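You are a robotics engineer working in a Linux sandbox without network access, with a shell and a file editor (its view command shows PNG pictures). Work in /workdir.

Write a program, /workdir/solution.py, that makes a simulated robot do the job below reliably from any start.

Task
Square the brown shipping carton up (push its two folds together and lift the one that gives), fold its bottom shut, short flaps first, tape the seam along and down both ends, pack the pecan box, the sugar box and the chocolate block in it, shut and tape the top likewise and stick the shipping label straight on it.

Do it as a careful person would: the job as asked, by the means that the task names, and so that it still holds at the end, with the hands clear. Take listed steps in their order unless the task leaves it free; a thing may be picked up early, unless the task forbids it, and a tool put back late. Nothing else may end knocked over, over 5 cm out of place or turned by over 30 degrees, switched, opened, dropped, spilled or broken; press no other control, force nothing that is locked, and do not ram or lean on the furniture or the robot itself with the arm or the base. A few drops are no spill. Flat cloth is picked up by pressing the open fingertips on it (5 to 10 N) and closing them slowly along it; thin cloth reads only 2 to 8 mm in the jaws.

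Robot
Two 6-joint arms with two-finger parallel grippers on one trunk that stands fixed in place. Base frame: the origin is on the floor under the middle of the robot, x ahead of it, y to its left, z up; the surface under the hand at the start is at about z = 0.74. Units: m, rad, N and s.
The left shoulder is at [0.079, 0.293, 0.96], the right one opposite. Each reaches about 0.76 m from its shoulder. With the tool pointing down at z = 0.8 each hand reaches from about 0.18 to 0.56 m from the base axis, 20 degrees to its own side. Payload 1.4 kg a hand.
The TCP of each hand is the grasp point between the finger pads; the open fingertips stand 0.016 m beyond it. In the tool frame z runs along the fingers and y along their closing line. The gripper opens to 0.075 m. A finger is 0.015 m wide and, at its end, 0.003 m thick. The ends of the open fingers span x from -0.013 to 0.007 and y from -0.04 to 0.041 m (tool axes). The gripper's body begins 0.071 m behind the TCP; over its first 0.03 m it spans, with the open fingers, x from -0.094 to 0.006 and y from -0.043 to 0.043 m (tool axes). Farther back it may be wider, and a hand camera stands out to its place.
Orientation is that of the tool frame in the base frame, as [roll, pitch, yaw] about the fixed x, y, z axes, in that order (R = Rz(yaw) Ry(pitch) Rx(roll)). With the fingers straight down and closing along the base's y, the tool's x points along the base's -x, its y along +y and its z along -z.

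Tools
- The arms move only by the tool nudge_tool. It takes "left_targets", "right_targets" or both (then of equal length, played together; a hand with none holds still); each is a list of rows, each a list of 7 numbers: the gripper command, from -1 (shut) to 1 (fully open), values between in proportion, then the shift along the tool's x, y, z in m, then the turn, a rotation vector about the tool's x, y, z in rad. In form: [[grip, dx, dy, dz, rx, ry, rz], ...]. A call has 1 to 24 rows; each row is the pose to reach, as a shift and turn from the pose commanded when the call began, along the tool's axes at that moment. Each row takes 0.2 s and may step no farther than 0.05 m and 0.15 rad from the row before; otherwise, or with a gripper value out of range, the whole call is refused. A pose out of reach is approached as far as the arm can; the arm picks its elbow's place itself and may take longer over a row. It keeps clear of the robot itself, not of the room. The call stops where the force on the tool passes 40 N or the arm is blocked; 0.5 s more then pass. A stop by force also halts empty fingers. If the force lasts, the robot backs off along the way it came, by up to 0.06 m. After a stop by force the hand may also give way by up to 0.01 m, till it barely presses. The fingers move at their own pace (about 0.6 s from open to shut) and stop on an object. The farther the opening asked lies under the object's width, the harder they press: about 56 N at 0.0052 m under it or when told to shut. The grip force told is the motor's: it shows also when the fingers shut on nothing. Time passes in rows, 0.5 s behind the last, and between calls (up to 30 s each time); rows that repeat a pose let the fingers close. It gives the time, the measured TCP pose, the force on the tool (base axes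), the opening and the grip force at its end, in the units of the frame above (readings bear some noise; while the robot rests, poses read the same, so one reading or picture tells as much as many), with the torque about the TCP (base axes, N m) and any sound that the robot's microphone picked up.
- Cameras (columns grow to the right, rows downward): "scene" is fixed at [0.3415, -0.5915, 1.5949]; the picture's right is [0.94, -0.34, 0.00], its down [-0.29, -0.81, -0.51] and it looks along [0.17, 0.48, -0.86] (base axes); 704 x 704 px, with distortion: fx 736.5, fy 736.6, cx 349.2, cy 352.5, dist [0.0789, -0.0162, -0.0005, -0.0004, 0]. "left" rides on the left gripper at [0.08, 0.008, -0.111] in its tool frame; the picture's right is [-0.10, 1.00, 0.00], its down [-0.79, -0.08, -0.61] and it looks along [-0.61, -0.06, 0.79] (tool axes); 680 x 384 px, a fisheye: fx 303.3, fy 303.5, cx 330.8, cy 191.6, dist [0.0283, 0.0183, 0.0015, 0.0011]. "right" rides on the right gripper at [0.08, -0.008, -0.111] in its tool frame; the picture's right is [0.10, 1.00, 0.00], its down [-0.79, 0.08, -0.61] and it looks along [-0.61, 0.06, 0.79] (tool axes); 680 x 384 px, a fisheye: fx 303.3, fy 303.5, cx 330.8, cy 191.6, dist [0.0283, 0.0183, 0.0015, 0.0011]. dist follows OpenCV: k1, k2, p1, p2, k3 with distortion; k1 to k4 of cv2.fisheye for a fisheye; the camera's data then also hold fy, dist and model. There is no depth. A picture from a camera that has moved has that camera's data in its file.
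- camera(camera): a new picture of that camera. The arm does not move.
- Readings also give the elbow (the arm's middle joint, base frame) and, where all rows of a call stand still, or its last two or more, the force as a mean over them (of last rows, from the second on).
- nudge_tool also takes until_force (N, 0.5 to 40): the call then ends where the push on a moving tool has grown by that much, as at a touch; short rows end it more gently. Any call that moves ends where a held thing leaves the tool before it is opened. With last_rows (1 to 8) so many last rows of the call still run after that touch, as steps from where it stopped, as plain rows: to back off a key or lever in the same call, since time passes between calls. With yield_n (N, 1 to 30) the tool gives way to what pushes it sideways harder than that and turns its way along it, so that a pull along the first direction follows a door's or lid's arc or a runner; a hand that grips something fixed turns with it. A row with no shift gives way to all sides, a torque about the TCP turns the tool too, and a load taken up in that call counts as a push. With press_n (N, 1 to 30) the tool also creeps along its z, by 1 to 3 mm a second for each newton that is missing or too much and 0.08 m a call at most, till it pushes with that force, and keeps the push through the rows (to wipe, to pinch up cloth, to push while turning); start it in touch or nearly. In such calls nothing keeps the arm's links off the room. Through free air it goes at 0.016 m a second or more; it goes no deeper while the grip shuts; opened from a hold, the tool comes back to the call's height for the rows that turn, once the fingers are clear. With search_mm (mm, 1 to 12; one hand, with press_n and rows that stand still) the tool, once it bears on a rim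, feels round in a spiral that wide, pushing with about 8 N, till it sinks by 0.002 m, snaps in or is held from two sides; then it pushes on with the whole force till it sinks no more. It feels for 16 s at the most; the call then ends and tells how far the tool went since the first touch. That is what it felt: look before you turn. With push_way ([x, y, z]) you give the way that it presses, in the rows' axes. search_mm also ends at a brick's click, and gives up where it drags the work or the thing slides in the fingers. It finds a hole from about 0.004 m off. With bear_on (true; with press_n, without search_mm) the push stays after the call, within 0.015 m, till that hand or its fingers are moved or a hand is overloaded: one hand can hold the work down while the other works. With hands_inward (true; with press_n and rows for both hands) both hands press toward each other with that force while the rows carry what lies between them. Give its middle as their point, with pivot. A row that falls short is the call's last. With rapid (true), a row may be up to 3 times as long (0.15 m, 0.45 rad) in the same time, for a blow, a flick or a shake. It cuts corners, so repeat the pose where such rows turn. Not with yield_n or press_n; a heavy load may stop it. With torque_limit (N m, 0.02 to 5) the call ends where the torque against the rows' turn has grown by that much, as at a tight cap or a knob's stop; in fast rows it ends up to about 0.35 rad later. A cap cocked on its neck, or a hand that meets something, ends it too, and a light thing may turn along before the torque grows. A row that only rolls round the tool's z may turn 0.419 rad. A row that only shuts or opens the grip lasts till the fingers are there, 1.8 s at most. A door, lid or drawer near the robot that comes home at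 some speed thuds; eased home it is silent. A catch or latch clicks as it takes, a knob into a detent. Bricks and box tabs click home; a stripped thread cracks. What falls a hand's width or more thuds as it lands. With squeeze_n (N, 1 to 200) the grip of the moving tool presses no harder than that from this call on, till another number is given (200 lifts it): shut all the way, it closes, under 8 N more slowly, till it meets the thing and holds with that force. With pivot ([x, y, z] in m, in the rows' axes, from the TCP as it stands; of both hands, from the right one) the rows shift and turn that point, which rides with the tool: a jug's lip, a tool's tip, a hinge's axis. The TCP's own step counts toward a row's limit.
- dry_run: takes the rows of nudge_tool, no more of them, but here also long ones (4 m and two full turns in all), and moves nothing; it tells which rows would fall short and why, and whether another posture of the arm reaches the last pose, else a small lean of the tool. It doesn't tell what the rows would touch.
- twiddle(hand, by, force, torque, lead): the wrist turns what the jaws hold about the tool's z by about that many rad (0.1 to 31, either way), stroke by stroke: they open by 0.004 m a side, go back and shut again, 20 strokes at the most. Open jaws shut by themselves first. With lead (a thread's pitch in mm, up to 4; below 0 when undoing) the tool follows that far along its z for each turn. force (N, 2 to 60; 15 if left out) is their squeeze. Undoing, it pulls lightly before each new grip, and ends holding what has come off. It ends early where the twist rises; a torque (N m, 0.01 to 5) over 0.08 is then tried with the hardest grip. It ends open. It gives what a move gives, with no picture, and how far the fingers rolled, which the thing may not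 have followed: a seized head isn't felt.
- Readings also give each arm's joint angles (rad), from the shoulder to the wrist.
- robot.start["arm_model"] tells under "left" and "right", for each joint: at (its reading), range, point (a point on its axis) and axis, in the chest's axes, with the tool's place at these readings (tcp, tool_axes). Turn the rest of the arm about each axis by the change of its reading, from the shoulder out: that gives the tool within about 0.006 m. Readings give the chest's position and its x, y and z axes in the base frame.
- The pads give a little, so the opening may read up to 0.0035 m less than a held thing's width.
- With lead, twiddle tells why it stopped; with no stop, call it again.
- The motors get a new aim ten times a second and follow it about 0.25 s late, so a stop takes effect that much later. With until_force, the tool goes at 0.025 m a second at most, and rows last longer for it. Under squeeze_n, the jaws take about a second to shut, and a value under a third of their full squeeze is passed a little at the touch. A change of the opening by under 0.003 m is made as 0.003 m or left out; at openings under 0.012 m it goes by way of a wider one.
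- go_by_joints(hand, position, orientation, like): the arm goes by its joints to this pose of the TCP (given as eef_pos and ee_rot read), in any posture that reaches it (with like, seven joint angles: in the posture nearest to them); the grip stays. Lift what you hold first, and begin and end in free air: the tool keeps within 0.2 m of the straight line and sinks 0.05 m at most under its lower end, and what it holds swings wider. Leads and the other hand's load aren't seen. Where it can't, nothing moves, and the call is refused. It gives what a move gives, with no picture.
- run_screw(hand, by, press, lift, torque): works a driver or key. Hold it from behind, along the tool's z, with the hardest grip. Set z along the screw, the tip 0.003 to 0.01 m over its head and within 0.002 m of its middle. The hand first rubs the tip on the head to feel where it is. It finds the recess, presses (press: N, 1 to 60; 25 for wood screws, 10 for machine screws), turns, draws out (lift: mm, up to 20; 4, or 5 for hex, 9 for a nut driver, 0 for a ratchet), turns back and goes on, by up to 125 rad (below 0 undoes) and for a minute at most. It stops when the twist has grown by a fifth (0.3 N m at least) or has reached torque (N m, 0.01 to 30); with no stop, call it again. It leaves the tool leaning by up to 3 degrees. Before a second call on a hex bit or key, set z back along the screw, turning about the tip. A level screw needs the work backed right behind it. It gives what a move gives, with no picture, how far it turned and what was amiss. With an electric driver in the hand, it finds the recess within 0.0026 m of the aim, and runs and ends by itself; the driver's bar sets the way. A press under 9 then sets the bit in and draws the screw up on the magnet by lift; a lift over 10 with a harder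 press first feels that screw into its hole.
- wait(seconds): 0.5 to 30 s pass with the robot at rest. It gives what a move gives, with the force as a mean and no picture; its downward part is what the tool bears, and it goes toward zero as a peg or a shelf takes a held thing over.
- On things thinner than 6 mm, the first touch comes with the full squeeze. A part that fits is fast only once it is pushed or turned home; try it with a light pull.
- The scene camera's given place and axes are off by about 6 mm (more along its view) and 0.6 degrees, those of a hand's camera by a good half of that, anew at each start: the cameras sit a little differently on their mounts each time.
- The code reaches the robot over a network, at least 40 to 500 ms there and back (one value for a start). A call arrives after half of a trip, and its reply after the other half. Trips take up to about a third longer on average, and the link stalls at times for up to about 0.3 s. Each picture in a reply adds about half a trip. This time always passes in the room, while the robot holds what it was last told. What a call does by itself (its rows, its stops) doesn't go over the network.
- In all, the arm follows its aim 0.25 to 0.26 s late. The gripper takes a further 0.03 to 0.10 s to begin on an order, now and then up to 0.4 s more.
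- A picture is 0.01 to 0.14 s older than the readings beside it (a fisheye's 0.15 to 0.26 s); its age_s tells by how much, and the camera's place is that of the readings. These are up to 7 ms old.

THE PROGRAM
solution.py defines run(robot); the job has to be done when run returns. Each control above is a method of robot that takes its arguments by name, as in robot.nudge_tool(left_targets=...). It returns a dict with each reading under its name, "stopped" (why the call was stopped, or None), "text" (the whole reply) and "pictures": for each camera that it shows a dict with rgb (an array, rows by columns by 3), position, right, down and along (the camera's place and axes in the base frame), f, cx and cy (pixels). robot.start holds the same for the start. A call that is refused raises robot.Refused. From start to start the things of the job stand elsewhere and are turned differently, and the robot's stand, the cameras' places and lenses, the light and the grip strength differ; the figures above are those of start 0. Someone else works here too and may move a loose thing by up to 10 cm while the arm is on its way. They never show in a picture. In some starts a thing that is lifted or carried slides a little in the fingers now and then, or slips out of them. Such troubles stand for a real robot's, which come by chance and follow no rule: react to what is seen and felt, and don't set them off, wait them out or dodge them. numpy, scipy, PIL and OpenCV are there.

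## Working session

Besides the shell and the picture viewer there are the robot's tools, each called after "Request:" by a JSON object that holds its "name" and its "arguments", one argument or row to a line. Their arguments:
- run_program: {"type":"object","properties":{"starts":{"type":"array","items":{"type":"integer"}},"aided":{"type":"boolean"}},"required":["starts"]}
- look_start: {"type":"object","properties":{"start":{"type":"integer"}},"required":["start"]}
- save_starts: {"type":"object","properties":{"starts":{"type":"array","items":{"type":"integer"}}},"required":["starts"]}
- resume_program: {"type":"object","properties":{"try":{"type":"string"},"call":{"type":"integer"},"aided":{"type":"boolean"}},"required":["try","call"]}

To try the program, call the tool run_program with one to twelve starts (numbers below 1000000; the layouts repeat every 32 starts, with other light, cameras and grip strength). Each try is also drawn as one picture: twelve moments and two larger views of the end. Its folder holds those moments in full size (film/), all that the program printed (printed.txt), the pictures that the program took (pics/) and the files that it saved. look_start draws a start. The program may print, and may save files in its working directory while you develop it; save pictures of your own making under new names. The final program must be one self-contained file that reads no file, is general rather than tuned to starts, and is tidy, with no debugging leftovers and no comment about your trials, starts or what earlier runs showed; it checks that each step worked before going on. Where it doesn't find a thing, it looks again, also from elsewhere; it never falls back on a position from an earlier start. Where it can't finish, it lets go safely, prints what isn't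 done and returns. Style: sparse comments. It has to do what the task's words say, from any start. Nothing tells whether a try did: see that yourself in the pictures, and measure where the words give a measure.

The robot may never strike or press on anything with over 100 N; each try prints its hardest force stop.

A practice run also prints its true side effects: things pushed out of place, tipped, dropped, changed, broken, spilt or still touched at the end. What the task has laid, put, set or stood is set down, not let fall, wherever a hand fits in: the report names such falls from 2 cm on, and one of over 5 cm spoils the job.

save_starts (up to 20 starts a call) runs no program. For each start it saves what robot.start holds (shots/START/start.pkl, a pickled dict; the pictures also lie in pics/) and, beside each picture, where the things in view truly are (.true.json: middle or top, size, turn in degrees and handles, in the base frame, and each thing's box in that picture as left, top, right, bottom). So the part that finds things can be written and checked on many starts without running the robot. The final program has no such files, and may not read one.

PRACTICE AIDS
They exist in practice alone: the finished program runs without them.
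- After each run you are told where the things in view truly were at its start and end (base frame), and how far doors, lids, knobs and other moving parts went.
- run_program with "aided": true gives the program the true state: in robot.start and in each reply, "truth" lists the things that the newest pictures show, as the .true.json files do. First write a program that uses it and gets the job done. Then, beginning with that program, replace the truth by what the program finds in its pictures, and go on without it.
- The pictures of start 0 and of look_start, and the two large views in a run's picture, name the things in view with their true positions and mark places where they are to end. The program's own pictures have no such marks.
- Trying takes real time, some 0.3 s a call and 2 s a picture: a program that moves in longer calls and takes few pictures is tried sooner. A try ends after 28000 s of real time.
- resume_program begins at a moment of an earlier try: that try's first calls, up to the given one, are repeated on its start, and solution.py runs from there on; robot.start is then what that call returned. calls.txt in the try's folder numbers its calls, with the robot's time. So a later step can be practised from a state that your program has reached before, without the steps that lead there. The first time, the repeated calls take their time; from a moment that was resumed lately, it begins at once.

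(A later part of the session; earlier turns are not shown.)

```bash
cd /workdir; cat dev/hooks.py dev/pic.py dev/sim.py dev/all.sh
```

```text
import base64, pickle, time, traceback
np.set_printoptions(precision=3, suppress=True, linewidth=200)
OUT = []


class Done(Exception): pass


class Spy:
    def __init__(s, robot): s.robot, s.start, s.n, s.truth, s.Refused = robot, robot.start, 0, {}, robot.Refused
    def __getattr__(s, name):
        def call(**kw):
            r = getattr(s.robot, name)(**kw); s.n += 1
            if name == 'camera': s.truth = {t['name'].replace('brown shipping carton', 'c'): t for t in r.get('truth') or []}
            return r
        return call


def true_carton(T):
    walls = [n for n in T if n.endswith('wall')]
    if not walls: return None
    h = -unit(T[walls[0]]['axis']); a = None
    for n, t in T.items():
        if 'flap' not in n: continue
        s = n.split(); ax = np.array(t['axis']) * (1 if s[2] == 'top' else -1)
        if s[1] in ('front', 'back'): a = ax * (1 if s[1] == 'back' else -1); break
        a = np.cross(ax * (1 if s[1] == 'left' else -1), h) * -1
    if a is None: return None
    a = unit(a - h * (a @ h)); w = np.cross(h, a)
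    th = T[walls[0]]['now'] if 'back' not in walls[0] else 180 - T[walls[0]]['now']
    off = {'left': 0.11175 * a, 'right': -0.11175 * a, 'back': 0.08175 * (-cos(th) * a + sin(th) * w)}
    c = np.mean([np.array(T[n]['centre']) - off[n.split()[1]] for n in walls], 0)
    return c, np.column_stack([a, w, h]), th, {''.join(x[0] for x in n.split()[1:3]): round(t['now']) for n, t in sorted(T.items()) if 'flap' in n}


def mm(v): return '(' + ' '.join('%d' % round(x * 1e3) for x in v) + ')'
def xyy(p): return '(%d %d %d)' % (round(p[0] * 1e3), round(p[1] * 1e3), round(p[2]))


class Dev(Job):
    pending = None
    def say(s, *a, quiet=False):
        line = ' '.join(str(np.round(x, 3)) if isinstance(x, (np.ndarray, float)) else str(x) for x in a)
        print('#%d' % s.robot.n, line)
        if not quiet and LOUD(s.stage): OUT.append(line)
    def shoot(s, name):
        v = super().shoot(name); s.seen.update(s.robot.truth)
        s.shots.append(dict(n=s.robot.n, name=name, read=v.read, hands=v.hands, told=v.told, f=v.f, c=v.c, k=v.k, fisheye=v.fisheye, grey=v.grey, truth=s.robot.truth, stage=s.stage))
        return v
    def move(s, *a, **kw):
        s.seen = {}
        return super().move(*a, **kw)
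    def truth_line(s):
        k = true_carton(s.seen)
        if k is None: return 'unseen'
        c, K, th, fl = k
        tilt = deg(np.arccos(np.abs(K[2]).max()))
        return 'c%s y%d th%d%s %s' % (mm(c), wrap(heading(K[:, 0]) - 90 if abs(K[2, 0]) < 0.7 else heading(K[:, 1]), 180), th, ' tilt%d' % tilt if tilt > 2 else '', ' '.join('%s%d' % x for x in fl.items() if abs(x[1]) > 2))
    def peek(s, tag, cam=None):
        hands = ' '.join('%s%s F%s' % (h[0], mm(s.tip(h)), s.push(h, s.tip(h)).round().astype(int)) for h in SIDE)
        if not PEEK(s.stage): return s.say(tag, hands, quiet=True)
        for c in [cam] if cam else ('scene', 'left', 'right'):
            if cam or true_carton(s.seen) is None: s.shoot(c)
        things = ' '.join('%s%s y%d t%d' % (n[:3], mm(t['centre']), t['yaw'], t['tilt']) for n, t in s.seen.items() if n in GOODS and cam)
        s.say(tag, s.truth_line(), things); s.say('   ', hands, quiet=True)
    def peek_gun(s, k, cam=None):
        if not PEEK(s.stage): return
        if cam: s.shoot(cam)
        for c in ('scene', 'left', 'right'):
            s.shoot(c); t = s.seen.get('red tape gun'); K = true_carton(s.seen)
            if t and K: break
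        else: return
        u = K[1][:, 0] * np.sign(K[1][:, 0] @ k.u); k = k._replace(c=K[0], R=frame(Z, cross(u, Z)))
        g = vec(*t['centre']); d = vec(*t['handles'][0]) - g
        beta = deg(np.arctan2(d[2], d @ k.u) + np.arctan2(0.017, 0.0935)); side = deg(np.arcsin(d @ k.v / 0.095))
        r = g + gun_axes(k, beta) @ ROLLER - k.at(0, 0, 0) - k.v * sin(side) * 0.14
        s.say('roller true', mm(k.R.T @ r), 'b%d s%d' % (beta, side), 'est', mm(s.last_at), s.truth_line())
    def log_stroke(s, st, want, at, g, G):
        s.last_at = at
        s.say('stroke', np.array(want), 'e', mm(at - vec(0, *want[:2])), 'F', (st.k.R.T @ s.push('right', g + G @ ROLLER, (g + G @ GUN_MIDDLE, GUN_WEIGHT * Z))).round(1), s.reply.get('heard') or '', quiet=True)
    def log_match(s, name, guess, place, share, length):
        T, e = {**s.first, **s.seen}, ''
        t = T.get({'tape gun': 'red tape gun', 'label': 'shipping label', 'flat carton': 'c back wall'}.get(name, name))
        if t:
            p = vec(*t['centre'][:2], t.get('yaw', 0) + 90 * (name == 'label'))
            if name == 'flat carton': yaw = heading(-vec(*t['axis'])); p = vec(*(vec(*t['centre']) + Rz(yaw) @ Y * 0.08)[:2], yaw)
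            e = xyy(vec(*(place - p)[:2], wrap(place[2] - p[2], 180)))
        s.say('saw', name[:7], xyy(place), 'e' + e, '%.2f %.1f' % (share, length), quiet=share > 0.7 and name != 'flat carton')
    def log_carton(s, guess, k, share, length):
        s.say('saw k', xyy(k.place), 'sk%d' % k.skew, np.round(k.upper).astype(int), '%.2f %.1f' % (share, length), '|', s.truth_line())
    def log_label(s, off, share, length, values):
        t, K, k, T = s.seen.get('shipping label'), true_carton(s.seen), s.carton, ''
        if t and K:
            u = K[1][:, 0] * np.sign(K[1][:, 0] @ k.u); kt = k._replace(c=K[0], R=frame(Z, cross(u, Z)))
            T = 'true %s y%.1f t%d %s' % (mm(kt.R.T @ (vec(*t['centre']) - kt.at(LABEL_V, 0, 0))), wrap(t['yaw'] - heading(kt.v), 180), t['tilt'], t['foot_top_z'])
        s.say('label', mm(off[:2]), '%.1f %.2f %.1f' % (off[2], share, length), T)
    def checkpoint(s, tag):
        d = {k: v for k, v in s.__dict__.items() if k not in ('robot', 'reply', 'shots', 'seen', 'rig', 'carton', 'views')}
        d.update(error=s.rig.error, grey=s.rig.grey, k=s.carton and tuple(s.carton), calls=s.robot.n)
        pickle.dump(d, open('ck_%s%s.pkl' % (s.stage, tag), 'wb'))
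        print('CK %s%s call %d time %.0f real %.0f' % (s.stage, tag, s.robot.n, s.reply['time'], time.time() - s.t0))
    def skip(s, i):
        if i < s.stage: return True
        s.stage = i; s.checkpoint(''); OUT.append('[%d]' % i)
        if i > LAST: raise Done
    def failed(s, name, trouble):
        OUT.append('FAIL %s: %s' % (name, str(trouble)[:150])); print(traceback.format_exc()[-900:])
        if STRICT: s.shoot('scene'); raise Done


def develop(robot):
    job = Dev(Spy(robot)); job.shots, job.seen, job.stage = [], {}, 0
    job.first = {t['name'].replace('brown shipping carton', 'c'): t for t in robot.start.get('truth') or []}
    if STATE:
        d = pickle.loads(base64.b64decode(STATE)); job.rig.error, job.rig.grey, k = d.pop('error'), d.pop('grey'), d.pop('k')
        job.carton, job.robot.n = k and Carton(*k), d.pop('calls'); job.__dict__.update(d)
        for h in SIDE:
            if norm(job.sent[h][0] - job.read(h)[0]) > 0.012 and not len(job.load[h]):
                OUT.append('RESYNC ' + h); job.reply = job.robot.go_by_joints(hand=h, position=list(job.reply[h + '_eef_pos']), orientation=list(job.reply[h + '_ee_rot']))
                job.sent[h], job.opening[h] = job.read(h), job.width(h)
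    job.t0 = time.time()
    try:
        BODY(job) if BODY else job.work()
    except Done: pass
    except Exception: OUT.append(traceback.format_exc()[-600:])
    pickle.dump((job.shots, job.rig.error), open('shots.pkl', 'wb'))
    print(" " * 2500 + '\n' + '\n'.join(OUT)[-TAIL:] + '\ncalls %d time %.0f real %.0f' % (job.robot.n, job.reply['time'], time.time() - job.t0))
"""pic.py run cols width call[l|r|s][@x0,y0,x1,y1] ... : montage of the pictures at or just before these calls"""
exec(open('/workdir/dev/lib.py').read())
S,_=shots(sys.argv[1]); ims=[]
if len(sys.argv)==2: print(' '.join('%d%s'%(s.n,s.name[0]) for s in S))
for a in sys.argv[4:]:
    a,*crop=a.split('@'); s=min((s for s in S if s.name[0]==a[-1]),key=lambda s:abs(s.n-int(a[:-1]))); im=np.array(Image.open(s.f).convert('RGB'))
    if crop: x0,y0,x1,y1=map(int,crop[0].split(',')); im=im[y0:y1,x0:x1].copy()
    w=int(sys.argv[3]); im=cv2.resize(im,(w,w*im.shape[0]//im.shape[1]),interpolation=cv2.INTER_CUBIC if w>im.shape[1] else cv2.INTER_AREA)
    cv2.putText(im,'%d%s'%(s.n,s.name[0]),(3,14),0,0.5,(255,255,0)); ims.append(im)
if ims: save(ims,int(sys.argv[2]))
"""Kinematic stand-in: sim.py starts... ; prints troubles, least clearances and joint margins per stage"""
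import sys,inspect,traceback,os
exec(open('/workdir/dev/lib.py').read())
L=pickle.load(open('/workdir/dev/layouts.pkl','rb'))
class Fake:
    class Refused(Exception): pass
    def __init__(s,st):
        s.r={k:v for k,v in st.items() if k!='pictures'}; s.start=dict(s.r); s.n=0; s.rows=0
    def nudge_tool(s,**kw):
        s.n+=1; s.r['stopped']=None; s.r['heard']='rip snap'
        for h in SIDE:
            rows=kw.get(h+'_targets')
            if not rows: continue
            A=np.vstack([np.zeros(7),rows]); assert 1<=len(rows)<=24
            assert norm(np.diff(A[:,1:4],axis=0),axis=1).max()<=0.05
            assert max(norm(logr(rotv(a).T@rotv(b))) for a,b in zip(A[:,4:],A[1:,4:]))<=0.15
            p,R=vec(*s.r[h+'_eef_pos']),rpy(s.r[h+'_ee_rot'])
            s.r[h+'_eef_pos']=p+R@A[-1,1:4]; s.r[h+'_ee_rot']=Rotation.from_matrix(R@rotv(A[-1,4:])).as_euler('xyz'); s.r[h+'_width']=(A[-1,0]+1)*0.0375
        s.rows+=len(A)-1
        return dict(s.r)
    def wait(s,seconds): s.n+=1; return dict(s.r)
def caller(skip=('move','go','both','jaws','settle','step','caller','withdraw','to','rows')):
    f=sys._getframe()
    while f.f_code.co_name in skip: f=f.f_back
    return '%s:%d'%(f.f_code.co_name,f.f_lineno) if f.f_code.co_name!='travel' else 'travel<%s:%d'%(f.f_back.f_code.co_name,f.f_back.f_lineno)
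class Sim(Job):
    pics=0
    def say(s,*a,**k):
        if LOUD: print('   ',*[np.round(x,3) if isinstance(x,(np.ndarray,float)) else x for x in a])
    def peek(s,*a): pass
    log_match=log_carton=log_stroke=checkpoint=peek_gun=peek
    def skip(s,i): s.stage=i; return i>LAST
    def failed(s,name,t): s.notes.append('FAIL[%d] %s @%s'%(s.stage,t,' '.join('%s:%d'%(f.name,f.lineno) for f in traceback.extract_tb(t.__traceback__)[1:5]))); raise StopIteration
    def shoot(s,name): s.pics+=1
    def calibrate(s):
        for n,p in s.true.items(): s.note(n,p)
    def match(s,name,views,guess): s.note(name,guess); return guess
    def seek(s,name,views): return s.places[name]
    def match_carton(s,views,k,**kw): return k.put(k.place),1
    def gun_in_hand(s,grip): return grip
    def sight_roller(s,k,grip): return k
    def taped(s): return True
    def see_label(s,*a): return np.zeros(3)
    def tip(s,h,*a):
        return s.carton.at(SIDE[h]*0.03,0,0) if sys._getframe(1).f_code.co_name in('fold','<genexpr>') else super().tip(h,*a)
    def drag_flat(s):
        goal=s.flat_spot(s.places['flat carton']); old=s.find
        def find(name,*a): s.note(name,goal); return old(name,*a)
        s.find=find; r=super().drag_flat(); s.find=old; return r
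    def jaws(s,h,opening,**o):
        super().jaws(h,opening,**o); f=sys._getframe(1)
        if opening==0 and 'squeeze_n' in o: s.reply[h+'_width']=s.robot.r[h+'_width']=f.f_locals.get('width',0.003*(s.stage<11))
    def move(s,ways,step=0.015,turn=0.1,**kw):
        rows=s.rows(ways,step,turn); who=caller()
        if not who.startswith('travel'):
          n=len(next(iter(rows.values())))
          for i in range(0,n,2) if n>1 else [0]:
            B={}
            for h in SIDE:
                q,m=ik(h,*(rows[h][i] if h in rows else s.aim(h))); B[h]=arm_balls(h,q,s.shape(h))
                if h not in rows: continue
                if m<0.0: s.worst(who,h[0]+' limit',m*100)
                for name,boxes in {**s.world,'trunk':TRUNK}.items():
                    b=B[h][:len(s.shape(h))] if name=='trunk' else B[h]
                    if name in('carton','flat carton','table') or (name==sys._getframe(2).f_locals.get('name')): continue
                    if name=='tape gun' and who.split(':')[0] in('close_in','let_gun_go','shift_gun'): continue
                    d=(distance(boxes,b[:,:3])-b[:,3]).min()
                    if d<0: s.worst(who,h[0]+' '+name,d*1e3)
            d=apart(*B.values())
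            if d<0.0: s.worst(who,'arms',d*1e3)
        return super().move(ways,step,turn,**kw)
    def worst(s,who,what,d): key='[%d]%s %s'%(s.stage,who.split(':')[0] if not LOUD else who,what); s.bad[key]=min(s.bad.get(key,0),d)
    def expect(s,k):
        super().expect(k); P=lattice(k.plates(),0.02)
        for name,boxes in s.world.items():
            if name not in('carton','table') and (d:=distance(boxes,P).min())<0: s.worst(caller(('expect','caller','see_carton')),'carton in '+name,d*1e3)
if os.path.exists('/workdir/dev/sim_extra.py'): exec(open('/workdir/dev/sim_extra.py').read())
o=dict(a.split('=') for a in sys.argv[1:] if '=' in a); LAST=int(o.get('last',99)); LOUD=int(o.get('loud',0))
for n in [int(a) for a in sys.argv[1:] if '=' not in a] or range(32):
    job=Sim(Fake(pickle.load(open(f'/workdir/shots/{n}/start.pkl','rb')))); job.true=L[n]; job.notes=[]; job.bad={}; t=time.time()
    try: job.work()
    except StopIteration: pass
    except Exception: job.notes.append(traceback.format_exc()[-700:])
    print(n,'calls %d rows %d pics %d %.0fs'%(job.robot.n,job.robot.rows,job.pics,time.time()-t),'; '.join('%s %d'%x for x in job.bad.items() if x[1]<=-1),*job.notes,flush=True)
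export OMP_NUM_THREADS=1 OPENBLAS_NUM_THREADS=1; (python3 dev/sim.py $(seq 0 15) "$@" > /tmp/s1.txt &  python3 dev/sim.py $(seq 16 31) "$@" > /tmp/s2.txt; wait); cat /tmp/s1.txt /tmp/s2.txt | grep '^[0-9]' | sed 's/calls.*s  *\[/[/; /calls.*s *$/d' | cut -c1-420
```

```bash
cd /workdir; cat src/g_tape.py
```

```text
# ---------------------------------------------------------------- taping

END, RIM = LENGTH / 2 + CARD + 0.012, 0.0135
POISED, WALL, TOP, ACROSS = (-END - 0.025, 0.02, 85), (1, 0, 1), (1, 1, 0), (1, 0, 0)
GUN_FACE = {'red': disc(ROLL + 0.0245 * Z, 0.037, 0.002, 12), 'warm': disc(ROLL, 0.054, 0.048, 12)}


def gun_grip(flipped, lean, along):
    """The tool's pose on the handle, in the gun's frame."""
    return vec(along, -0.017, 0.001), frame(vec(sin(lean), 0, -cos(lean)), X if flipped else -X)


TURNING_GRIP, TAPING_GRIP = gun_grip(False, 20, -0.072), gun_grip(True, 10, -0.056)


def holding(grip, g, G, force=np.zeros(3), weight=GUN_WEIGHT):
    """The command that holds the gun at (g, G) while its roller pushes with this force."""
    return loaded('right', g + G @ grip[0], G @ grip[1], (g + G @ ROLLER, force), (g + G @ GUN_MIDDLE, weight * Z))


def over_table(grip, place, up=0.0, weight=0.0):
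    return holding(grip, vec(*place[:2], GUN_HEIGHT + up), Rz(place[2]), weight=weight)


def about_roll(a, b, t):
    """A place of the gun between two others, on a way that keeps its roll on a line."""
    ra, rb, yaw = vec(*a[:2], 0) + Rz(a[2]) @ ROLL, vec(*b[:2], 0) + Rz(b[2]) @ ROLL, a[2] + wrap(b[2] - a[2]) * t
    return ra + (rb - ra) * t - Rz(yaw) @ ROLL + yaw * Z


def steady(k, force, off=0.0):
    """The left fingers on their flap, beside the tape's way."""
    return shove(k, 'left', 90, 0.025, force, off, u=0.02, tilt=40)


def gun_axes(k, tilt):
    return frame(-k.v, -k.u * cos(tilt) - Z * sin(tilt))


def carried(grip, B):
    return np.column_stack([(B[:, :3] - grip[0]) @ grip[1], B[:, 3]])


GUN_BALLS = np.vstack([balls([-0.145, -0.017, 0], [-0.03, -0.017, 0], 7, 0.02), balls([0.08, -0.02, 0], ROLLER, 3, 0.028),
                       [[*(ROLL + Rz(a) @ X * 0.03), 0.029] for a in range(0, 360, 45)]])


class Stroke:
    """Steers the gun's roller in the carton's frame, and learns on the way how the arm falls short."""

    def __init__(self, body, k, grip):
        self.body, self.k, self.grip, self.shift, self.spin = body, k, grip, np.zeros(3), np.zeros(3)

    def pose(self, u, z, tilt, along=0.0, up=0.0):
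        G = rotv(self.spin) @ gun_axes(self.k, tilt)
        return holding(self.grip, self.k.at(*(vec(0, u, z) + self.shift)) - G @ ROLLER, G, along * self.k.u + up * Z)

    def to(self, u, z, tilt, along=0.0, up=0.0, free=(1, 1, 1)):
        """Goes there, pushing along the seam and upward; free tells in which directions nothing bears on the roller."""
        self.body.go('right', self.pose(u, z, tilt, along, up), step=0.012, turn=0.06)
        p, R = self.body.pose('right')
        G = R @ self.grip[1].T
        at = self.k.R.T @ (p + G @ (ROLLER - self.grip[0]) - self.k.at(0, 0, 0))
        self.shift = np.clip(self.shift + 0.5 * (vec(0, u, z) - at) * free, -0.015, 0.015)
        self.spin = np.clip(self.spin + 0.5 * logr(gun_axes(self.k, tilt) @ G.T), -0.05, 0.05)
        self.body.log_stroke(self, (u, z, tilt, along, up), at, p - G @ self.grip[0], G)  # DEV
        return at


class Taper(Folder):
    """Works the tape gun."""

    def gun_rest(self, now):
        """Where the gun can be laid down and taken up in the taping grip."""
        P, work = lattice(KINDS['tape gun'].solid, 0.02), [box([0.44, -0.01, TABLE], [0.32, 0.32, 0.2])]
        roll = vec(*self.home[:2], 0) + Rz(self.home[2]) @ ROLL

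        def cost(place):
            intrusion = min(0, distance(work, P @ Rz(place[2]).T + vec(*place[:2], 0)).min())
            return 0.03 * norm((place + Rz(place[2]) @ ROLL - roll)[:2]) + 0.0001 * abs(place[2] - 75) - 0.1 * intrusion

        def worth(place):
            gaps = [self.gap(P, about_roll(now, place, t), 'tape gun') + 0.005 for t in (0.25, 0.5, 0.75, 1)]
            return min(self.can_grip(TAPING_GRIP, place), self.can_grip(TURNING_GRIP, place), *gaps)

        return choose([p - Rz(p[2]) @ ROLL for p in near(roll, 0.12, 0.03, (60, 75, 90))], cost, worth, 0.015)

    def close_in(self, h, name, grasp, opening, width, squeeze_n):
        """Looks once more from just over a thing, and grips it at grasp(place); False if it was not there."""
        self.travel(h, back(grasp(self.places[name]), 0.06), opening)
        if not self.still_there(name, h):
            return False
        pose = grasp(self.places[name])
        self.settle(h, back(pose, 0.05))
        self.go(h, (pose[0] + self.aim(h)[0] - back(pose, 0.05)[0], pose[1]))
        self.jaws(h, 0, squeeze_n=squeeze_n)
        self.peek('gripped %s %.4f' % (name, self.width(h)), h)  # DEV
        if abs(self.width(h) + 0.001 - width) < 0.005:
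            return True
        self.withdraw(h, 0.06, opening)
        return False

    def drag(self, h, name, top, force, turns, room):
        """Slides a thing under a fingertip, in one of the directions, to where room(place) is good."""
        place, P = self.places[name], lattice(KINDS[name].solid, 0.02)

        def worth(shift):
            return min(room(place + shift), *(self.gap(P, place + t * shift, name) + 0.012 - 0.008 * t for t in (0.3, 0.6, 1)))

        shift = choose([Rz(place[2] + turn) @ X * far for turn in turns for far in (0.03, 0.05, 0.07, 0.1)], lambda shift: 0.02 * norm(shift), worth, 0.012)
        start = vec(*place[:2], TABLE) + Rz(place[2]) @ top

        def way(R):
            return [touch(h, start + 0.04 * Z, R), touch(h, start, R, -force * Z), touch(h, start + shift, R, force * (0.43 * unit(shift) - Z)),
                    touch(h, start + shift, R), touch(h, start + shift + 0.04 * Z, R)]

        poses = max((way(Rz(yaw) @ Ry(-pitch) @ DOWN) for yaw in range(-120, 121, 30) for pitch in (0, 15, 30, 45)),
                    key=lambda poses: self.ease(h, poses, (name, 'table'), 0))
        self.say('drag', name, shift, choose.most, self.ease(h, poses, (name, 'table'), 0))  # DEV
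        self.travel(h, poses[0], 0)
        if self.still_there(name, h):
            self.go(h, *poses[1:], step=0.01)
            self.note(name, place + shift)

    def grip_gun(self, grip):
        return self.close_in('right', 'tape gun', partial(over_table, grip), 0.056, 0.022, 200)

    def can_grip(self, grip, place):
        return self.ease('right', [over_table(grip, place, up) for up in (0, 0.06)], ('table', 'tape gun'), 0.05)

    def let_gun_go(self, grip, place):
        self.go('right', over_table(grip, place, 0.004, GUN_WEIGHT), over_table(grip, place, -0.002), step=0.01)
        self.load['right'] = EMPTY
        self.note('tape gun', place)
        self.withdraw('right', 0.07, 0.056)

    def shift_gun(self, goal):
        """Takes the gun to another place on the table, just clear of it."""
        now = self.places['tape gun']
        grip = max((TURNING_GRIP, TAPING_GRIP), key=lambda grip: self.can_grip(grip, now))
        if self.can_grip(grip, now) < -0.003:
            self.drag('right', 'tape gun', ROLL + 0.055 * Z, 13, range(0, 360, 30),
                      lambda place: max(self.can_grip(grip, place) for grip in (TURNING_GRIP, TAPING_GRIP)))
        elif self.grip_gun(grip):
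            way = [about_roll(self.places['tape gun'], goal, t) for t in between(0, 1, 9)]
            way = way[:1] + list(itertools.takewhile(lambda p: margin('right', [over_table(grip, p, 0.01)]) > 0.05, way[1:]))
            self.go('right', *(over_table(grip, p, 0.008, GUN_WEIGHT) for p in way))
            self.let_gun_go(grip, way[-1])

    def lose(self, h):
        self.load[h] = EMPTY
        self.jaws(h, 0.06)

    def take_gun(self, pose):
        """Picks the gun up, brings it to pose(grip), and gives the grip in which it is found to sit."""
        for _ in range(8):
            place = self.find('tape gun', ['right'])
            try:
                if self.can_grip(TAPING_GRIP, place) < 0.005:
                    self.shift_gun(self.gun_rest(place))
                elif self.grip_gun(TAPING_GRIP):
                    self.rest = self.places['tape gun']
                    del self.world['tape gun']
                    self.load['right'] = carried(TAPING_GRIP, GUN_BALLS)
                    self.go('right', over_table(TAPING_GRIP, self.rest, 0.08, GUN_WEIGHT))
                    self.travel('right', pose(TAPING_GRIP))
                    grip = self.gun_in_hand(TAPING_GRIP)
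                    if norm(logr(grip[1] @ TAPING_GRIP[1].T)) < rad(12):
                        return grip
                    self.lay_gun(grip)
            except Slipped:
                self.lose('right')
        raise Trouble('the tape gun cannot be picked up')

    def gun_in_hand(self, grip):
        p, R = self.pose('right')

        def slid(v):
            return grip[0] + v[:3], Ry(v[3]) @ grip[1]

        def shape(v):
            G = R @ slid(v)[1].T
            return {colour: placed(boxes, p - G @ slid(v)[0], G) for colour, boxes in GUN_FACE.items()}

        values, share, _ = fit([self.shoot('right')], shape, np.zeros(4), vec(0.008, 0.002, 0.003, 4), reach=(60, 40, 20, 10, 5, 3), step=0.004)
        self.say('in hand', values, share, _)  # DEV
        return slid(values) if share > 0.5 else grip

    def sight_roller(self, k, grip):
        """The carton as it stands to the roller, by the camera of the hand that holds the flaps."""
        (p, R), view = self.pose('right'), self.shoot('left')
        roller = p + R @ grip[1].T @ (ROLLER - grip[0])

        def moved(v):
            return k._replace(c=k.c + v[:3], R=k.R @ rotv(v[3:]))

        values, share, _ = fit([view], lambda v: {'warm': moved(v).plates()}, np.zeros(6), np.repeat([0.008, 0.03], 3), reach=(30, 20, 12, 6, 3), step=0.008)
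        aside, found, _ = fit([view], lambda v: {'orange': [box(roller + v[0] * k.v, [0.048, 0.024, 0.024], k.R)]}, [0], [0.015], reach=(30, 15, 6, 3), step=0.005)
        off = moved(values).R.T @ (roller + aside[0] * k.v - moved(values).c) - k.R.T @ (roller - k.c)
        self.say('sighted', off, aside, share, found)  # DEV
        return k._replace(c=k.c - k.R @ np.clip(off * (0.8, 0, 0.6), -0.02, 0.02)) if share > 0.55 and found > 0.35 else k

    def lay_gun(self, grip):
        try:
            self.travel('right', over_table(grip, self.rest, 0.06, GUN_WEIGHT))
            self.let_gun_go(grip, self.rest)
        except Slipped:
            self.lose('right')

    def start_strip(self, stroke):
        """Presses the tape onto the far end and rolls it up to the edge; it rips off the roll once it has taken."""
        for force in (6, 9, 12):
            for off in (0.02, 0.015):
                stroke.to(-END - off, -0.046, 85)
            self.heard = ''
            for z, along, up in ((-0.046, 2, 0.3), (-0.046, force, 0.3), (-0.03, force, 0.7)):
                stroke.to(-END, z, 85, along, up, WALL)
                if along > 2 and up < 0.5: self.peek_gun(stroke.k)  # DEV
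            if 'rip' in self.heard:
                for z, along in ((-0.012, force), (-0.005, 1)):
                    stroke.to(-END, z, 85, along, 0.7, WALL)
                return force
            stroke.to(-END - 0.02, -0.03, 85)
        return None

    def run_strip(self, stroke, force):
        """Rolls the tape along the seam, while the left hand makes way and holds its flap, and down the near end."""
        k = stroke.k
        stroke.to(-END, RIM + 0.009, 85, 0.3, 0.7, ACROSS)
        if stroke.to(-0.103, RIM + 0.006, 85, 0.7, 0.5)[1] < -0.11:
            stroke.to(-0.1, RIM + 0.012, 85, 0.7, 0.5)
        for u, down in ((-0.103, 2), (-0.103, force), (-0.09, force)):
            stroke.to(u, RIM, 85, 0.6, -down, TOP)
        self.go('left', span(k, 0, 0.04, 0, 0.015))
        self.go('left', span(k, 0.05, 0.06, 0, 0.03), opening=0)
        self.go('left', steady(k, 0, 0.02), steady(k, 15))
        for u in between(-0.07, 0.1, 6):
            stroke.to(u, RIM, np.interp(u, [-0.095, 0.1], [80, 42]), 0.7, -force, TOP)
        self.peek_gun(k)  # DEV
        stroke.to(0.11, RIM, 40, 0.7, -1, TOP)
        stroke.to(END + 0.01, RIM, 40, 0.7, -0.3, ACROSS)
        stroke.to(END + 0.008, -0.012, 40, 0.5, -0.7)
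        for z, along in ((-0.012, 2), (-0.012, 6), (-0.03, 6), (-0.05, 6)):
            stroke.to(END, z, 40, -along, -0.6, WALL)
        self.peek_gun(k)  # DEV

    def cut_strip(self, stroke):
        self.heard = ''
        for tilt in range(45, 76, 5):
            stroke.to(END - 0.004, -0.05, tilt, -4, -0.5, WALL)
            if 'snap' in self.heard:
                break
        for u, z in ((END + 0.02, -0.05), (END + 0.04, -0.04), (END + 0.04, 0.05)):
            stroke.to(u, z, tilt)

    def tape(self):
        """Runs a strip up the far end, along the seam and down the near end, and cuts it."""
        k = self.carton
        grip = self.take_gun(lambda grip: Stroke(self, k, grip).pose(*POISED))
        self.travel('left', span(k, 0, 0.03, 0, 0.065), 0.075)
        self.go('left', span(k, 0, 0.03, 0, 0.03), span(k, 0, 0.03, 15), step=0.008)
        self.peek('spanned')  # DEV
        stroke = Stroke(self, k, grip)
        stroke.to(*POISED)
        stroke.k = self.sight_roller(k._replace(upper=SHUT), grip)
        force = self.start_strip(stroke)
        if force:
            self.run_strip(stroke, force)
            self.cut_strip(stroke)
            self.expect(k._replace(upper=SHUT))
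        else:
            stroke.to(*POISED)
        self.lay_gun(grip)
        self.go('left', steady(k, 0, 0.05) if force else span(k, 0, 0.03, 0, 0.065))

    def taped(self):
        """Whether the last pictures show tape all along the seam and down the near end."""
        k, seen = self.carton, []
        spots = [(u, CARD / 2) for u in between(-0.1, 0.1, 9)] + [(LENGTH / 2 + CARD, z) for z in (-0.012, -0.025)]
        P = np.array([k.at(v, u, z) for v in (-0.06, 0.06, -0.005, 0.005) for u, z in spots])
        for view in self.views:
            uv = view.project(P)
            shown = view.inside(uv) & ~view.hidden(P) & (struck(view.p, P, [box(k.c, [WIDTH, LENGTH, HEIGHT - CARD], k.R)]) > 1)
            card, seam = np.where(shown, view.sample('tint', uv), np.nan).reshape(2, -1)
            if np.isfinite(card).any():
                seen.append(seam - np.nanmedian(card))
        tint = np.fmax.reduce(seen, initial=np.nan)
        self.say('taped', (np.nan_to_num(tint, nan=9.99) * 100).round().astype(int))  # DEV
        return (tint < 0.03).sum() < 2 and (tint > 0.03).sum() > 3

    def seam_spot(self):
        """Where the carton is to stand for taping."""
        def worth(place):
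            k = self.carton.put(place)
            stroke = Stroke(self, k, TAPING_GRIP)
            poses = [stroke.pose(*step) for step in (POISED, (-END - 0.02, -0.046, 85), (END, -0.05, 40), (END + 0.04, -0.04, 55))]
            far_side = lattice([box([0, -0.2, k.at(0, 0, 0.055)[2]], [0.06, 0.12, 0.11])], 0.03)
            return min(self.gap(np.vstack([RING, far_side]), place, 'carton'), self.ease('right', poses, ('carton', 'table', 'tape gun'), 0.022) + 0.005,
                       self.ease('left', [astride(k), span(k, 0, 0.03, 15), steady(k, 15)], ('carton', 'table'), ASTRIDE) + 0.005)

        return choose(near(SEAM_PLACE, 0.06, 0.01, (0, -8, 8, -16, 16)), lambda p: norm((p - SEAM_PLACE) * (1.5, 1, 0.002)) / 8, worth, 0.015)

    def seal(self):
        if min(self.carton.upper[2:]) < 40:
            self.swivel(self.seam_spot())
            self.checkpoint('swivelled')  # DEV
            self.fold_long()
        self.checkpoint('held')  # DEV
        self.tape()
        self.see_carton(self.carton, flaps=(1, 1, 10, 10))
        if not self.taped():
            self.expect(self.carton._replace(upper=AJAR))
            raise Trouble('the tape does not cover the seam')
        self.expect(self.carton._replace(upper=SHUT))

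    def return_gun(self):
        for _ in range(6):
            place = self.find('tape gun', ['right'])
            if norm(place[:2] - self.home[:2]) < 0.02 and abs(wrap(place[2] - self.home[2])) < 12:
                return
            try:
                self.shift_gun(self.home)
            except Slipped:
                self.lose('right')
        raise Trouble('the tape gun is not back in its place')
```

```bash
cd /workdir; cat src/h_pack.py src/i_label.py
```

```text
# ---------------------------------------------------------------- packing

class Stowage(NamedTuple):
    """Which hand packs a thing, where in the carton, and how it holds and leans it."""
    hand: str
    v: float
    u: float
    along: float
    tilt: float
    lean: float


STOWAGE = {'pecan box': Stowage('left', 0.05, 0.012, -0.03, 12, 14),
           'sugar box': Stowage('right', -0.025, 0.052, 0.018, 20, 0),
           'chocolate block': Stowage('left', -0.025, -0.054, 0.02, 20, 0)}


def goods_grip(name):
    """The tool's pose in the frame of the thing, whose x points to the camera's side."""
    s = STOWAGE[name]
    return vec(s.along, 0, GOODS[name][2] / 2 - 0.004), frame(vec(-sin(s.tilt), 0, -cos(s.tilt)), X)


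def goods_grasp(name, place, up=0.0):
    (p, R), G = goods_grip(name), Rz(place[2])
    return vec(*place[:2], TABLE + GOODS[name][2] / 2 + up) + G @ p, G @ R


def stow(k, name, up, weight=0.0):
    """The command that holds a thing this high over its place in the carton."""
    s, size, (p, R) = STOWAGE[name], GOODS[name], goods_grip(name)
    extra = ramp(up, 0.08, 0.19) * (22 - s.tilt)
    lean = s.lean or 8 * ramp(up, 0.12, 0.2)
    G = k.R @ Ry(-lean) @ Rz(90 * SIDE[s.hand]) @ Ry(extra)
    c = k.at(s.v * (1 - 0.5 * ramp(up, 0.02, 0.1)), s.u - SIDE[s.hand] * 0.001 * extra, 0)
    c[2] = TABLE + 2 * CARD + size[2] / 2 + size[1] / 2 * sin(lean) + up
    return loaded(s.hand, c + G @ p, G @ R, (c, weight * Z))


class Packer(Taper):
    """Puts the goods into the carton."""

    def grasp_for(self, name, place):
        """How much room the better of the two grips on a thing has, and the thing's place for that grip."""
        h, size = STOWAGE[name].hand, GOODS[name]
        rim = lattice(stood([box([0, 0, FEEDER_TOP], size * (1, 1, 0))], place), 0.02)
        overhead = distance(self.world['label'], rim).min() - 0.008
        return max(((min(overhead, self.ease(h, [back(goods_grasp(name, p), d) for d in (0, 0.03, 0.06)] + [goods_grasp(name, p, 0.07)],
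                                             (name, 'table'), size[1] + 0.016) - 0.005), p)
                    for p in (place, place + 180 * Z)), key=lambda option: option[0])

    def fetch(self, name):
        """Brings a thing over the carton."""
        h, size = STOWAGE[name].hand, GOODS[name]
        for attempt in range(8):
            room, self.places[name] = self.grasp_for(name, self.find(name, [h]))
            self.say('fetch', name, room, self.places[name])  # DEV
            if room < -0.002 * attempt:
                self.drag(h, name, size[2] * Z, 7, (-35, -15, 0, 15, 35, 145, 165, 180, 195, 215),
                          lambda place: min(place[0] - min(0.36, self.nearest), self.grasp_for(name, place)[0]))
            elif self.close_in(h, name, partial(goods_grasp, name), size[1] + 0.018, size[1], 40):
                del self.world[name]
                self.load[h] = carried(goods_grip(name), balls(X * (0.02 - size[0] / 2), X * (size[0] / 2 - 0.02), 4, 0.034))
                try:
                    self.go(h, goods_grasp(name, self.places[name], 0.07))
                    return self.travel(h, stow(self.carton, name, 0.21, 2))
                except Slipped:
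                    self.lose(h)
        raise Trouble(f'the {name} cannot be picked up')

    def pack(self, name):
        h, size = STOWAGE[name].hand, GOODS[name]
        self.swivel(self.carton_spot(TUCK_PLACE))
        self.fetch(name)
        k = self.carton
        self.go(h, *(stow(k, name, up, 2) for up in between(0.19, 0.02, 8)), step=0.02)
        self.go(h, stow(k, name, -0.006), step=0.008)
        self.say('down', self.pose(h)[0] - stow(k, name, 0)[0])  # DEV
        self.peek('down', h)  # DEV
        self.go(h, self.pose(h))
        self.jaws(h, size[1] + 0.008)
        self.load[h], (p, R) = EMPTY, self.pose(h)
        self.go(h, (p + 0.03 * k.R @ Ry(-STOWAGE[name].lean) @ Z, R), *(stow(k, name, up) for up in (0.1, 0.15, 0.19)), step=0.02)
        self.peek('out', h)  # DEV
        self.see_carton(k)


# ---------------------------------------------------------------- labelling

BITE, LABEL_V = 0.014, -0.037


def nip(point, yaw, pitch, swing, roll):
    """The jaws one over the other with their tips at the point, and the label running from there along yaw."""
    R = Rz(yaw) @ Ry(pitch) @ Rz(swing) @ frame(X, roll * Y)
    return point - R @ TIP, R


def at_feeder(place, grip, out=0.0, up=0.0):
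    return nip(vec(*place[:2], FEEDER_TOP + up) + Rz(place[2]) @ X * (BITE - LABEL[0] / 2 - out), place[2], *grip)


def over_top(k, grip, up, out=0.0, shift=np.zeros(3)):
    """The left hand at the label's place on the carton, shifted by (v, u, yaw)."""
    along = k.R @ Rz(shift[2]) @ -Y
    return nip(k.at(LABEL_V + shift[0], shift[1], CARD / 2 + up) - along * (LABEL[0] / 2 - BITE + out), heading(along), *grip)


def dab(k, v, u, force=0.0, up=0.0):
    """The right fingertips on the label, coming from the carton's right."""
    return touch('right', k.at(LABEL_V + v, u, CARD / 2 + up), k.R @ Ry(-22) @ DOWN, -force * Z)


class Labeller(Packer):
    """Sticks the label on."""

    def take_label(self):
        """Pinches the label's free end and lifts it off the feeder; gives the grip."""
        k = self.carton
        for _ in range(4):
            self.find('label', ['left'])
            self.travel('left', self.vantage('left', vec(*self.places['label'][:2], FEEDER_TOP), 0.25, SIDES[1]))
            if not self.still_there('label', 'left'):
                continue
            place = self.places['label']
            feeder, self.world['label'] = self.world['label'], self.world['label'][:1]

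            def worth(grip):
                poses = [at_feeder(place, grip, *step) for step in ((0.04, 0.006), (0, 0), (0.05, 0.11))]
                poses += [over_top(k, grip, up, out, turn * Z) for up, out, turn in ((0.1, -0.02, 0), (0.005, 0, -8), (0.005, 0, 8), (0.05, 0.08, 0))]
                return self.ease('left', poses, ('carton',), 0.02)

            grip = choose(itertools.product((30, 38), (0, -15, 15, -30), (-1, 1)), lambda g: 0.0003 * (g[0] - 30 + abs(g[1])), worth, 0.01)
            self.say('nip', grip, choose.most)  # DEV
            self.world['label'] = feeder
            self.travel('left', at_feeder(place, grip, 0.04, 0.006), 0.032)
            if self.still_there('label', 'left', 'scene'):
                self.world['label'] = feeder[:1]
                self.settle('left', at_feeder(place, grip, 0, -0.001))
                self.jaws('left', 0, squeeze_n=200)
                self.go('left', *(at_feeder(place, grip, *step) for step in ((0.005, 0.01), (0.015, 0.03), (0.04, 0.05), (0.05, 0.11))), step=0.012)
                return grip
        raise Trouble('the label cannot be picked up')

    def see_label(self, guess=np.zeros(3)):
        """How far the label on the carton lies off its place, as (v, u, yaw); None if it isn't seen there."""
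        k, views = self.carton, [self.shoot(name) for name in ('right', 'scene')]

        def whole(v):
            return k._replace(c=k.c + v[:3], R=k.R @ Rz(v[3]))

        values, _, _ = fit(views, lambda v: {'warm': whole(v).plates()}, np.zeros(4), vec(0.006, 0.006, 0.004, 3), reach=(14, 8, 5, 3), step=0.008)
        s = whole(values)

        def shape(v):
            return {'plain': placed([box(-0.009 * X, LABEL - 0.018 * X)], s.at(LABEL_V + v[0], v[1], CARD), s.R @ Rz(v[2] - 90))}

        off, share, length = fit(views, shape, guess, vec(0.015, 0.015, 8), reach=(24, 14, 8, 4, 3), step=0.006)
        self.log_label(off, share, length, values)  # DEV
        return off if share > 0.5 and share * length > 0.1 else None

    def press_label(self, spots):
        k = self.carton
        self.travel('right', dab(k, *spots[0], up=0.04), 0)
        self.go('right', *(dab(k, *spot, *step) for spot in spots for step in ((0, 0.012), (0, 0), (6, 0), (6.1, 0), (0, 0.012))),
                dab(k, *spots[-1], up=0.04), step=0.01)

    def label(self):
        """Lays the label on the carton, turns it straight while it still slides, and dabs it down."""
        grip, k, shift = self.take_label(), self.carton, np.zeros(3)
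        self.load['left'] = balls([0, 0, 0.02], [0, 0, 0.1], 4, 0.045)
        self.travel('left', over_top(k, grip, 0.1, -0.02))
        self.load['left'] = EMPTY
        self.travel('right', self.vantage('right', k.at(LABEL_V, -0.01, 0), 0.26, (95, 55)), 0.075)
        self.go('left', *(over_top(k, grip, *step) for step in ((0.06, -0.02), (0.03, -0.006), (0.006, 0))), step=0.008)
        for _ in range(5):
            off = self.see_label()
            if off is None:
                raise Trouble('the label has not come onto the carton')
            if norm(off / (0.005, 0.012, 1.5)) < 1:
                break
            shift = np.clip(shift - 0.8 * off, -vec(0.03, 0.03, 15), vec(0.03, 0.03, 15))
            self.go('left', over_top(k, grip, 0.018, 0, shift), over_top(k, grip, 0.006, 0, shift), step=0.005)
        self.checkpoint('laid')  # DEV
        self.press_label([(off[0], off[1] + u) for u in (-0.045, -0.022, 0)])
        self.go('left', over_top(k, grip, 0.009, 0, shift), opening=0.012)
        self.go('left', over_top(k, grip, 0.009, 0.03, shift), over_top(k, grip, 0.05, 0.08, shift), step=0.008)
        self.travel('left', self.vantage('left', k.c, 0.45, SIDES[0]))
        self.press_label([(off[0] + v, off[1] + u) for u in (0, -0.022, -0.045, 0.022, 0.045) for v in (0, -0.026, 0.026)])
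        self.travel('right', self.vantage('right', k.at(LABEL_V, 0, 0), 0.3, (95, 55)), 0.075)
        off = self.see_label(off)
        if off is None or abs(off[2]) > 5:
            print('The label does not lie straight.')
```

View /workdir/start0/pics/000_scene.png

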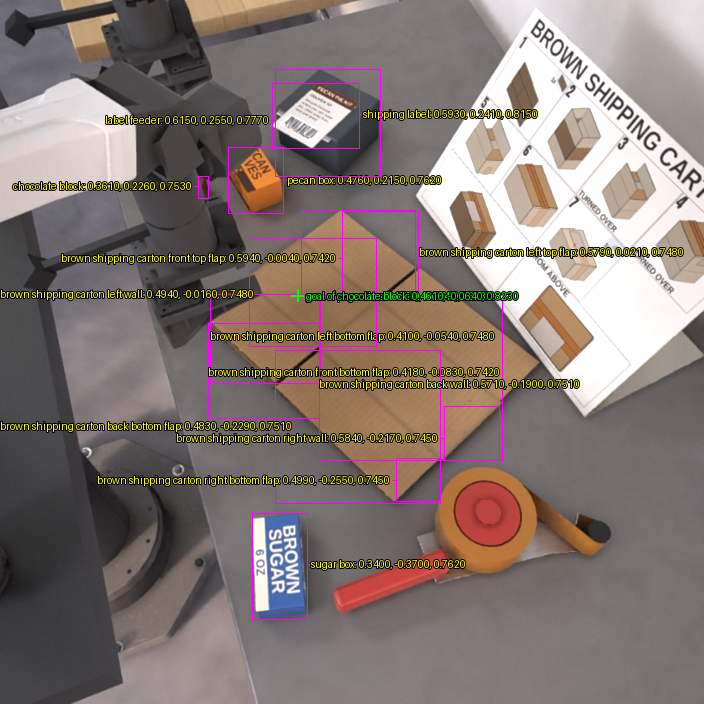

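```bash
cd /workdir; for s in 2; do echo "== $s"; grep -v '^ *$' runs/082_start$s/printed.txt | cut -c1-220 | sed -n '1,40p'; done; for s in 5 7; do echo "== $s"; awk '/CK 10 /{f=1} f' runs/082_start$s/printed.txt | grep -v 'stroke\|^ *$\|^  File\|^    ' | cut -c1-200 | head -40; done
```

```text
== 2
CK 0 call 0 time 0 real 0
#39 saw flat ca (356 63 -34) e 0.91 0.0
#39 saw leaflet (612 71 8) e 0.67 17.6
#39 saw label (468 348 4) e(-10 1 1) 0.88 3.1
#39 saw tape gu (552 -266 12) e(-3 5 0) 0.89 15.9
#39 saw pecan b (370 393 72) e(-9 -3 1) 0.89 2.7
#39 saw chocola (258 351 92) e(-15 0 11) 0.52 1.6
#39 saw chocola (256 350 98) e(-17 -1 17) 0.51 1.6
#39 saw chocola (264 351 81) e(-9 0 0) 0.80 1.6
#39 saw sugar b (306 -249 70) e(-6 1 1) 0.79 2.9
CK 1 call 39 time 55 real 135
#39 flat [  0.356   0.063 -34.055] -> [0.42 0.02 0.  ]
square the carton up: row 7 (row 7: the arm would meet the robot's body; short by 0.009 m and 0.035 rad)
Traceback (most recent call last):
  File "solution.py", line 1880, in work
    step()
    ~~~~^^
  File "solution.py", line 1132, in square
    place, angle = self.drag_flat(), 0
                   ~~~~~~~~~~~~~~^^
  File "solution.py", line 1124, in drag_flat
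    self.both(pressing, (place, 0), (place, 8))
    ~~~~~~~~~^^^^^^^^^^^^^^^^^^^^^^^^^^^^^^^^^^
  File "solution.py", line 1086, in both
    self.move({h: [pose(h, *step) for step in steps] for h in SIDE}, **options)
    ~~~~~~~~~^^^^^^^^^^^^^^^^^^^^^^^^^^^^^^^^^^^^^^^^^^^^^^^^^^^^^^^^^^^^^^^^^^
  File "solution.py", line 1947, in move
    return super().move(*a, **kw)
           ~~~~~~~~~~~~^^^^^^^^^^
  File "solution.py", line 760, in move
    raise (Slipped if 'left the tool' in str(why) else Trouble)(why)
<run_path>.Trouble: row 7 (row 7: the arm would meet the robot's body; short by 0.009 m and 0.035 rad)
#50 flat [  0.356   0.063 -34.055] -> [0.42 0.02 0.  ]
square the carton up: row 7 (row 7: the arm would meet the robot's body; short by 0.004 m and 0.017 rad)
Traceback (most recent call last):
  File "solution.py", line 1880, in work
    step()
    ~~~~^^
  File "solution.py", line 1132, in square
    place, angle = self.drag_flat(), 0
== 5
CK 10 call 377 time 638 real 1046
#383 lugged c(443 -3 797) y65 th87 fb90 lt92 rt81 
#383     l(417 -81 897) F[ 1  0 -1] r(283 -243 983) F[-1 -1  1]
#391 saw k (437 -3 65) sk3 [90 90  1  2] 0.83 3.2 | c(443 -3 797) y65 th87 fb90 lt92 rt81
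CK 10swivelled call 391 time 655 real 1073
#396 astride c(443 -3 797) y65 th87 fb90 lt89 rt89 
#396     l(400 89 853) F[ 2 -1 -6] r(336 -84 905) F[ 2  2 -2]
#399 down c(443 -3 797) y65 th87 fb90 ft90 lt90 rt98 
#399     l(395 84 848) F[ 1 -1 -4] r(363 -9 852) F[  2   3 -16]
#404 down c(443 -3 797) y65 th87 bt90 fb90 ft90 lt90 rt91 
#404     l(383 57 853) F[  0  -3 -14] r(364 -9 852) F[  3   3 -14]
#411 saw k (439 -5 65) sk2 [90 90 55 54] 0.86 3.0 | c(443 -3 797) y65 th87 bt53 fb90 ft53 lt90 rt90
CK 10held call 411 time 704 real 1147
#414 saw tape gu (519 -387 74) e(-181 33 -18) 0.00 1.2
#414 saw tape gu (633 -522 -141) e(-67 -102 -53) 0.13 1.3
#414 saw tape gu (627 -530 -109) e(-73 -110 -21) 0.07 1.4
#414 saw tape gu (631 -531 -164) e(-69 -111 -76) 0.08 1.3
#417 saw tape gu (519 -387 74) e(-181 33 -18) 0.00 1.5
#417 saw tape gu (678 -601 -92) e(-22 -181 -4) 0.44 1.4
#417 saw tape gu (679 -601 -91) e(-21 -181 -3) 0.44 1.4
#417 saw tape gu (677 -601 -92) e(-23 -181 -4) 0.44 1.4
#420 saw tape gu (519 -387 74) e(-181 33 -18) 0.00 1.1
#420 saw tape gu (604 -600 -122) e(-96 -180 -34) 0.24 0.3
#420 saw tape gu (612 -585 -94) e(-88 -165 -6) 0.00 0.4
#420 saw tape gu (612 -585 -154) e(-88 -165 -66) 0.00 0.0
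#423 saw tape gu (519 -387 74) e(-181 33 -18) 0.00 2.1
#423 saw tape gu (657 -411 89) e(-43 9 -3) 0.42 1.4
#423 saw tape gu (656 -412 90) e(-44 8 -2) 0.42 1.4
#423 saw tape gu (692 -415 64) e(-8 5 -28) 0.35 1.3
shut and tape the top: the tape gun is not to be seen
Traceback (most recent call last):
<run_path>.Trouble: the tape gun is not to be seen
CK 10held call 429 time 723 real 1178
#432 saw tape gu (519 -387 74) e(-181 33 -18) 0.00 1.2
#432 saw tape gu (633 -522 -141) e(-67 -102 -53) 0.12 1.3
#432 saw tape gu (626 -529 -108) e(-74 -109 -20) 0.08 1.4
#432 saw tape gu (640 -533 -165) e(-60 -113 -77) 0.06 1.4
#435 saw tape gu (519 -387 74) e(-181 33 -18) 0.00 1.4
#435 saw tape gu (678 -601 -92) e(-22 -181 -4) 0.44 1.4
#435 saw tape gu (679 -601 -91) e(-21 -181 -3) 0.44 1.4
== 7
CK 10 call 376 time 667 real 1135
#382 lugged c(458 1 797) y66 th87 lt92 rt81 
#382     l(428 -82 897) F[ 1  0 -1] r(289 -244 983) F[-1 -1  2]
#390 saw k (445 -4 65) sk3 [90 90  2 -2] 0.85 3.2 | c(458 1 797) y66 th87 lt92 rt81
CK 10swivelled call 390 time 685 real 1164
#395 astride c(458 1 797) y66 th87 lt92 rt98 
#395     l(404 89 846) F[ 0  0 -1] r(343 -85 905) F[ 2  2 -2]
#398 down c(458 1 797) y66 th87 ft90 lt92 rt99 
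#398     l(402 85 845) F[ 1 -1 -3] r(373 -9 850) F[  2   1 -14]
#403 down c(458 1 797) y66 th87 bt90 ft90 lt92 rt90 
#403     l(394 56 852) F[  0  -3 -14] r(374 -8 851) F[  2   2 -12]
#410 saw k (446 -5 65) sk3 [90 90 55 54] 0.93 3.1 | c(458 1 797) y66 th87 bt53 ft53 lt92 rt89
CK 10held call 410 time 735 real 1251
#413 saw tape gu (555 -368 75) e(-16 -8 -1) 0.87 1.6
#416 saw tape gu (570 -368 75) e(-1 -8 -1) 0.84 0.9
shut and tape the top: the right hand cannot reach [ 0.57 -0.43  0.82]
^^^^^^^^^^^^^^^^^^^^^^^^^^^^^^^^^^^^^^^^^^^
<run_path>.Trouble: the right hand cannot reach [ 0.57 -0.43  0.82]
CK 10held call 422 time 752 real 1274
#425 saw tape gu (555 -367 75) e(-16 -7 -1) 0.82 1.6
#428 saw tape gu (563 -364 75) e(-8 -4 -1) 0.90 0.9
#433 gripped tape gun 0.0218 c(458 1 797) y66 th87 bt53 ft53 lt92 rt89 pec(470 49 770) y153 t0
#433     l(312 220 1032) F[0 0 1] r(562 -418 749) F[0 0 1]
shut and tape the top: the right hand cannot reach [ 0.57 -0.41  0.87]
n(lambda grip: Stroke(self, k, grip).pose(*POISED))
<run_path>.Trouble: the right hand cannot reach [ 0.57 -0.41  0.87]
CK 10held call 439 time 774 real 1307
#442 saw tape gu (555 -368 75) e(-16 -8 -1) 0.80 1.4
#445 saw tape gu (563 -364 75) e(-8 -4 -1) 0.91 0.9
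#450 gripped tape gun 0.0218 c(458 1 797) y66 th87 bt53 ft53 lt92 rt89 pec(470 49 770) y153 t0
#450     l(296 246 1083) F[0 0 0] r(564 -420 753) F[0 0 0]
shut and tape the top: the right hand cannot reach [ 0.57 -0.41  0.87]
n(lambda grip: Stroke(self, k, grip).pose(*POISED))
<run_path>.Trouble: the right hand cannot reach [ 0.57 -0.41  0.87]
Not done: shut and tape the top; stick the label on; put the tape gun back
[0]
[1]
[2]
[3]
[4]
```

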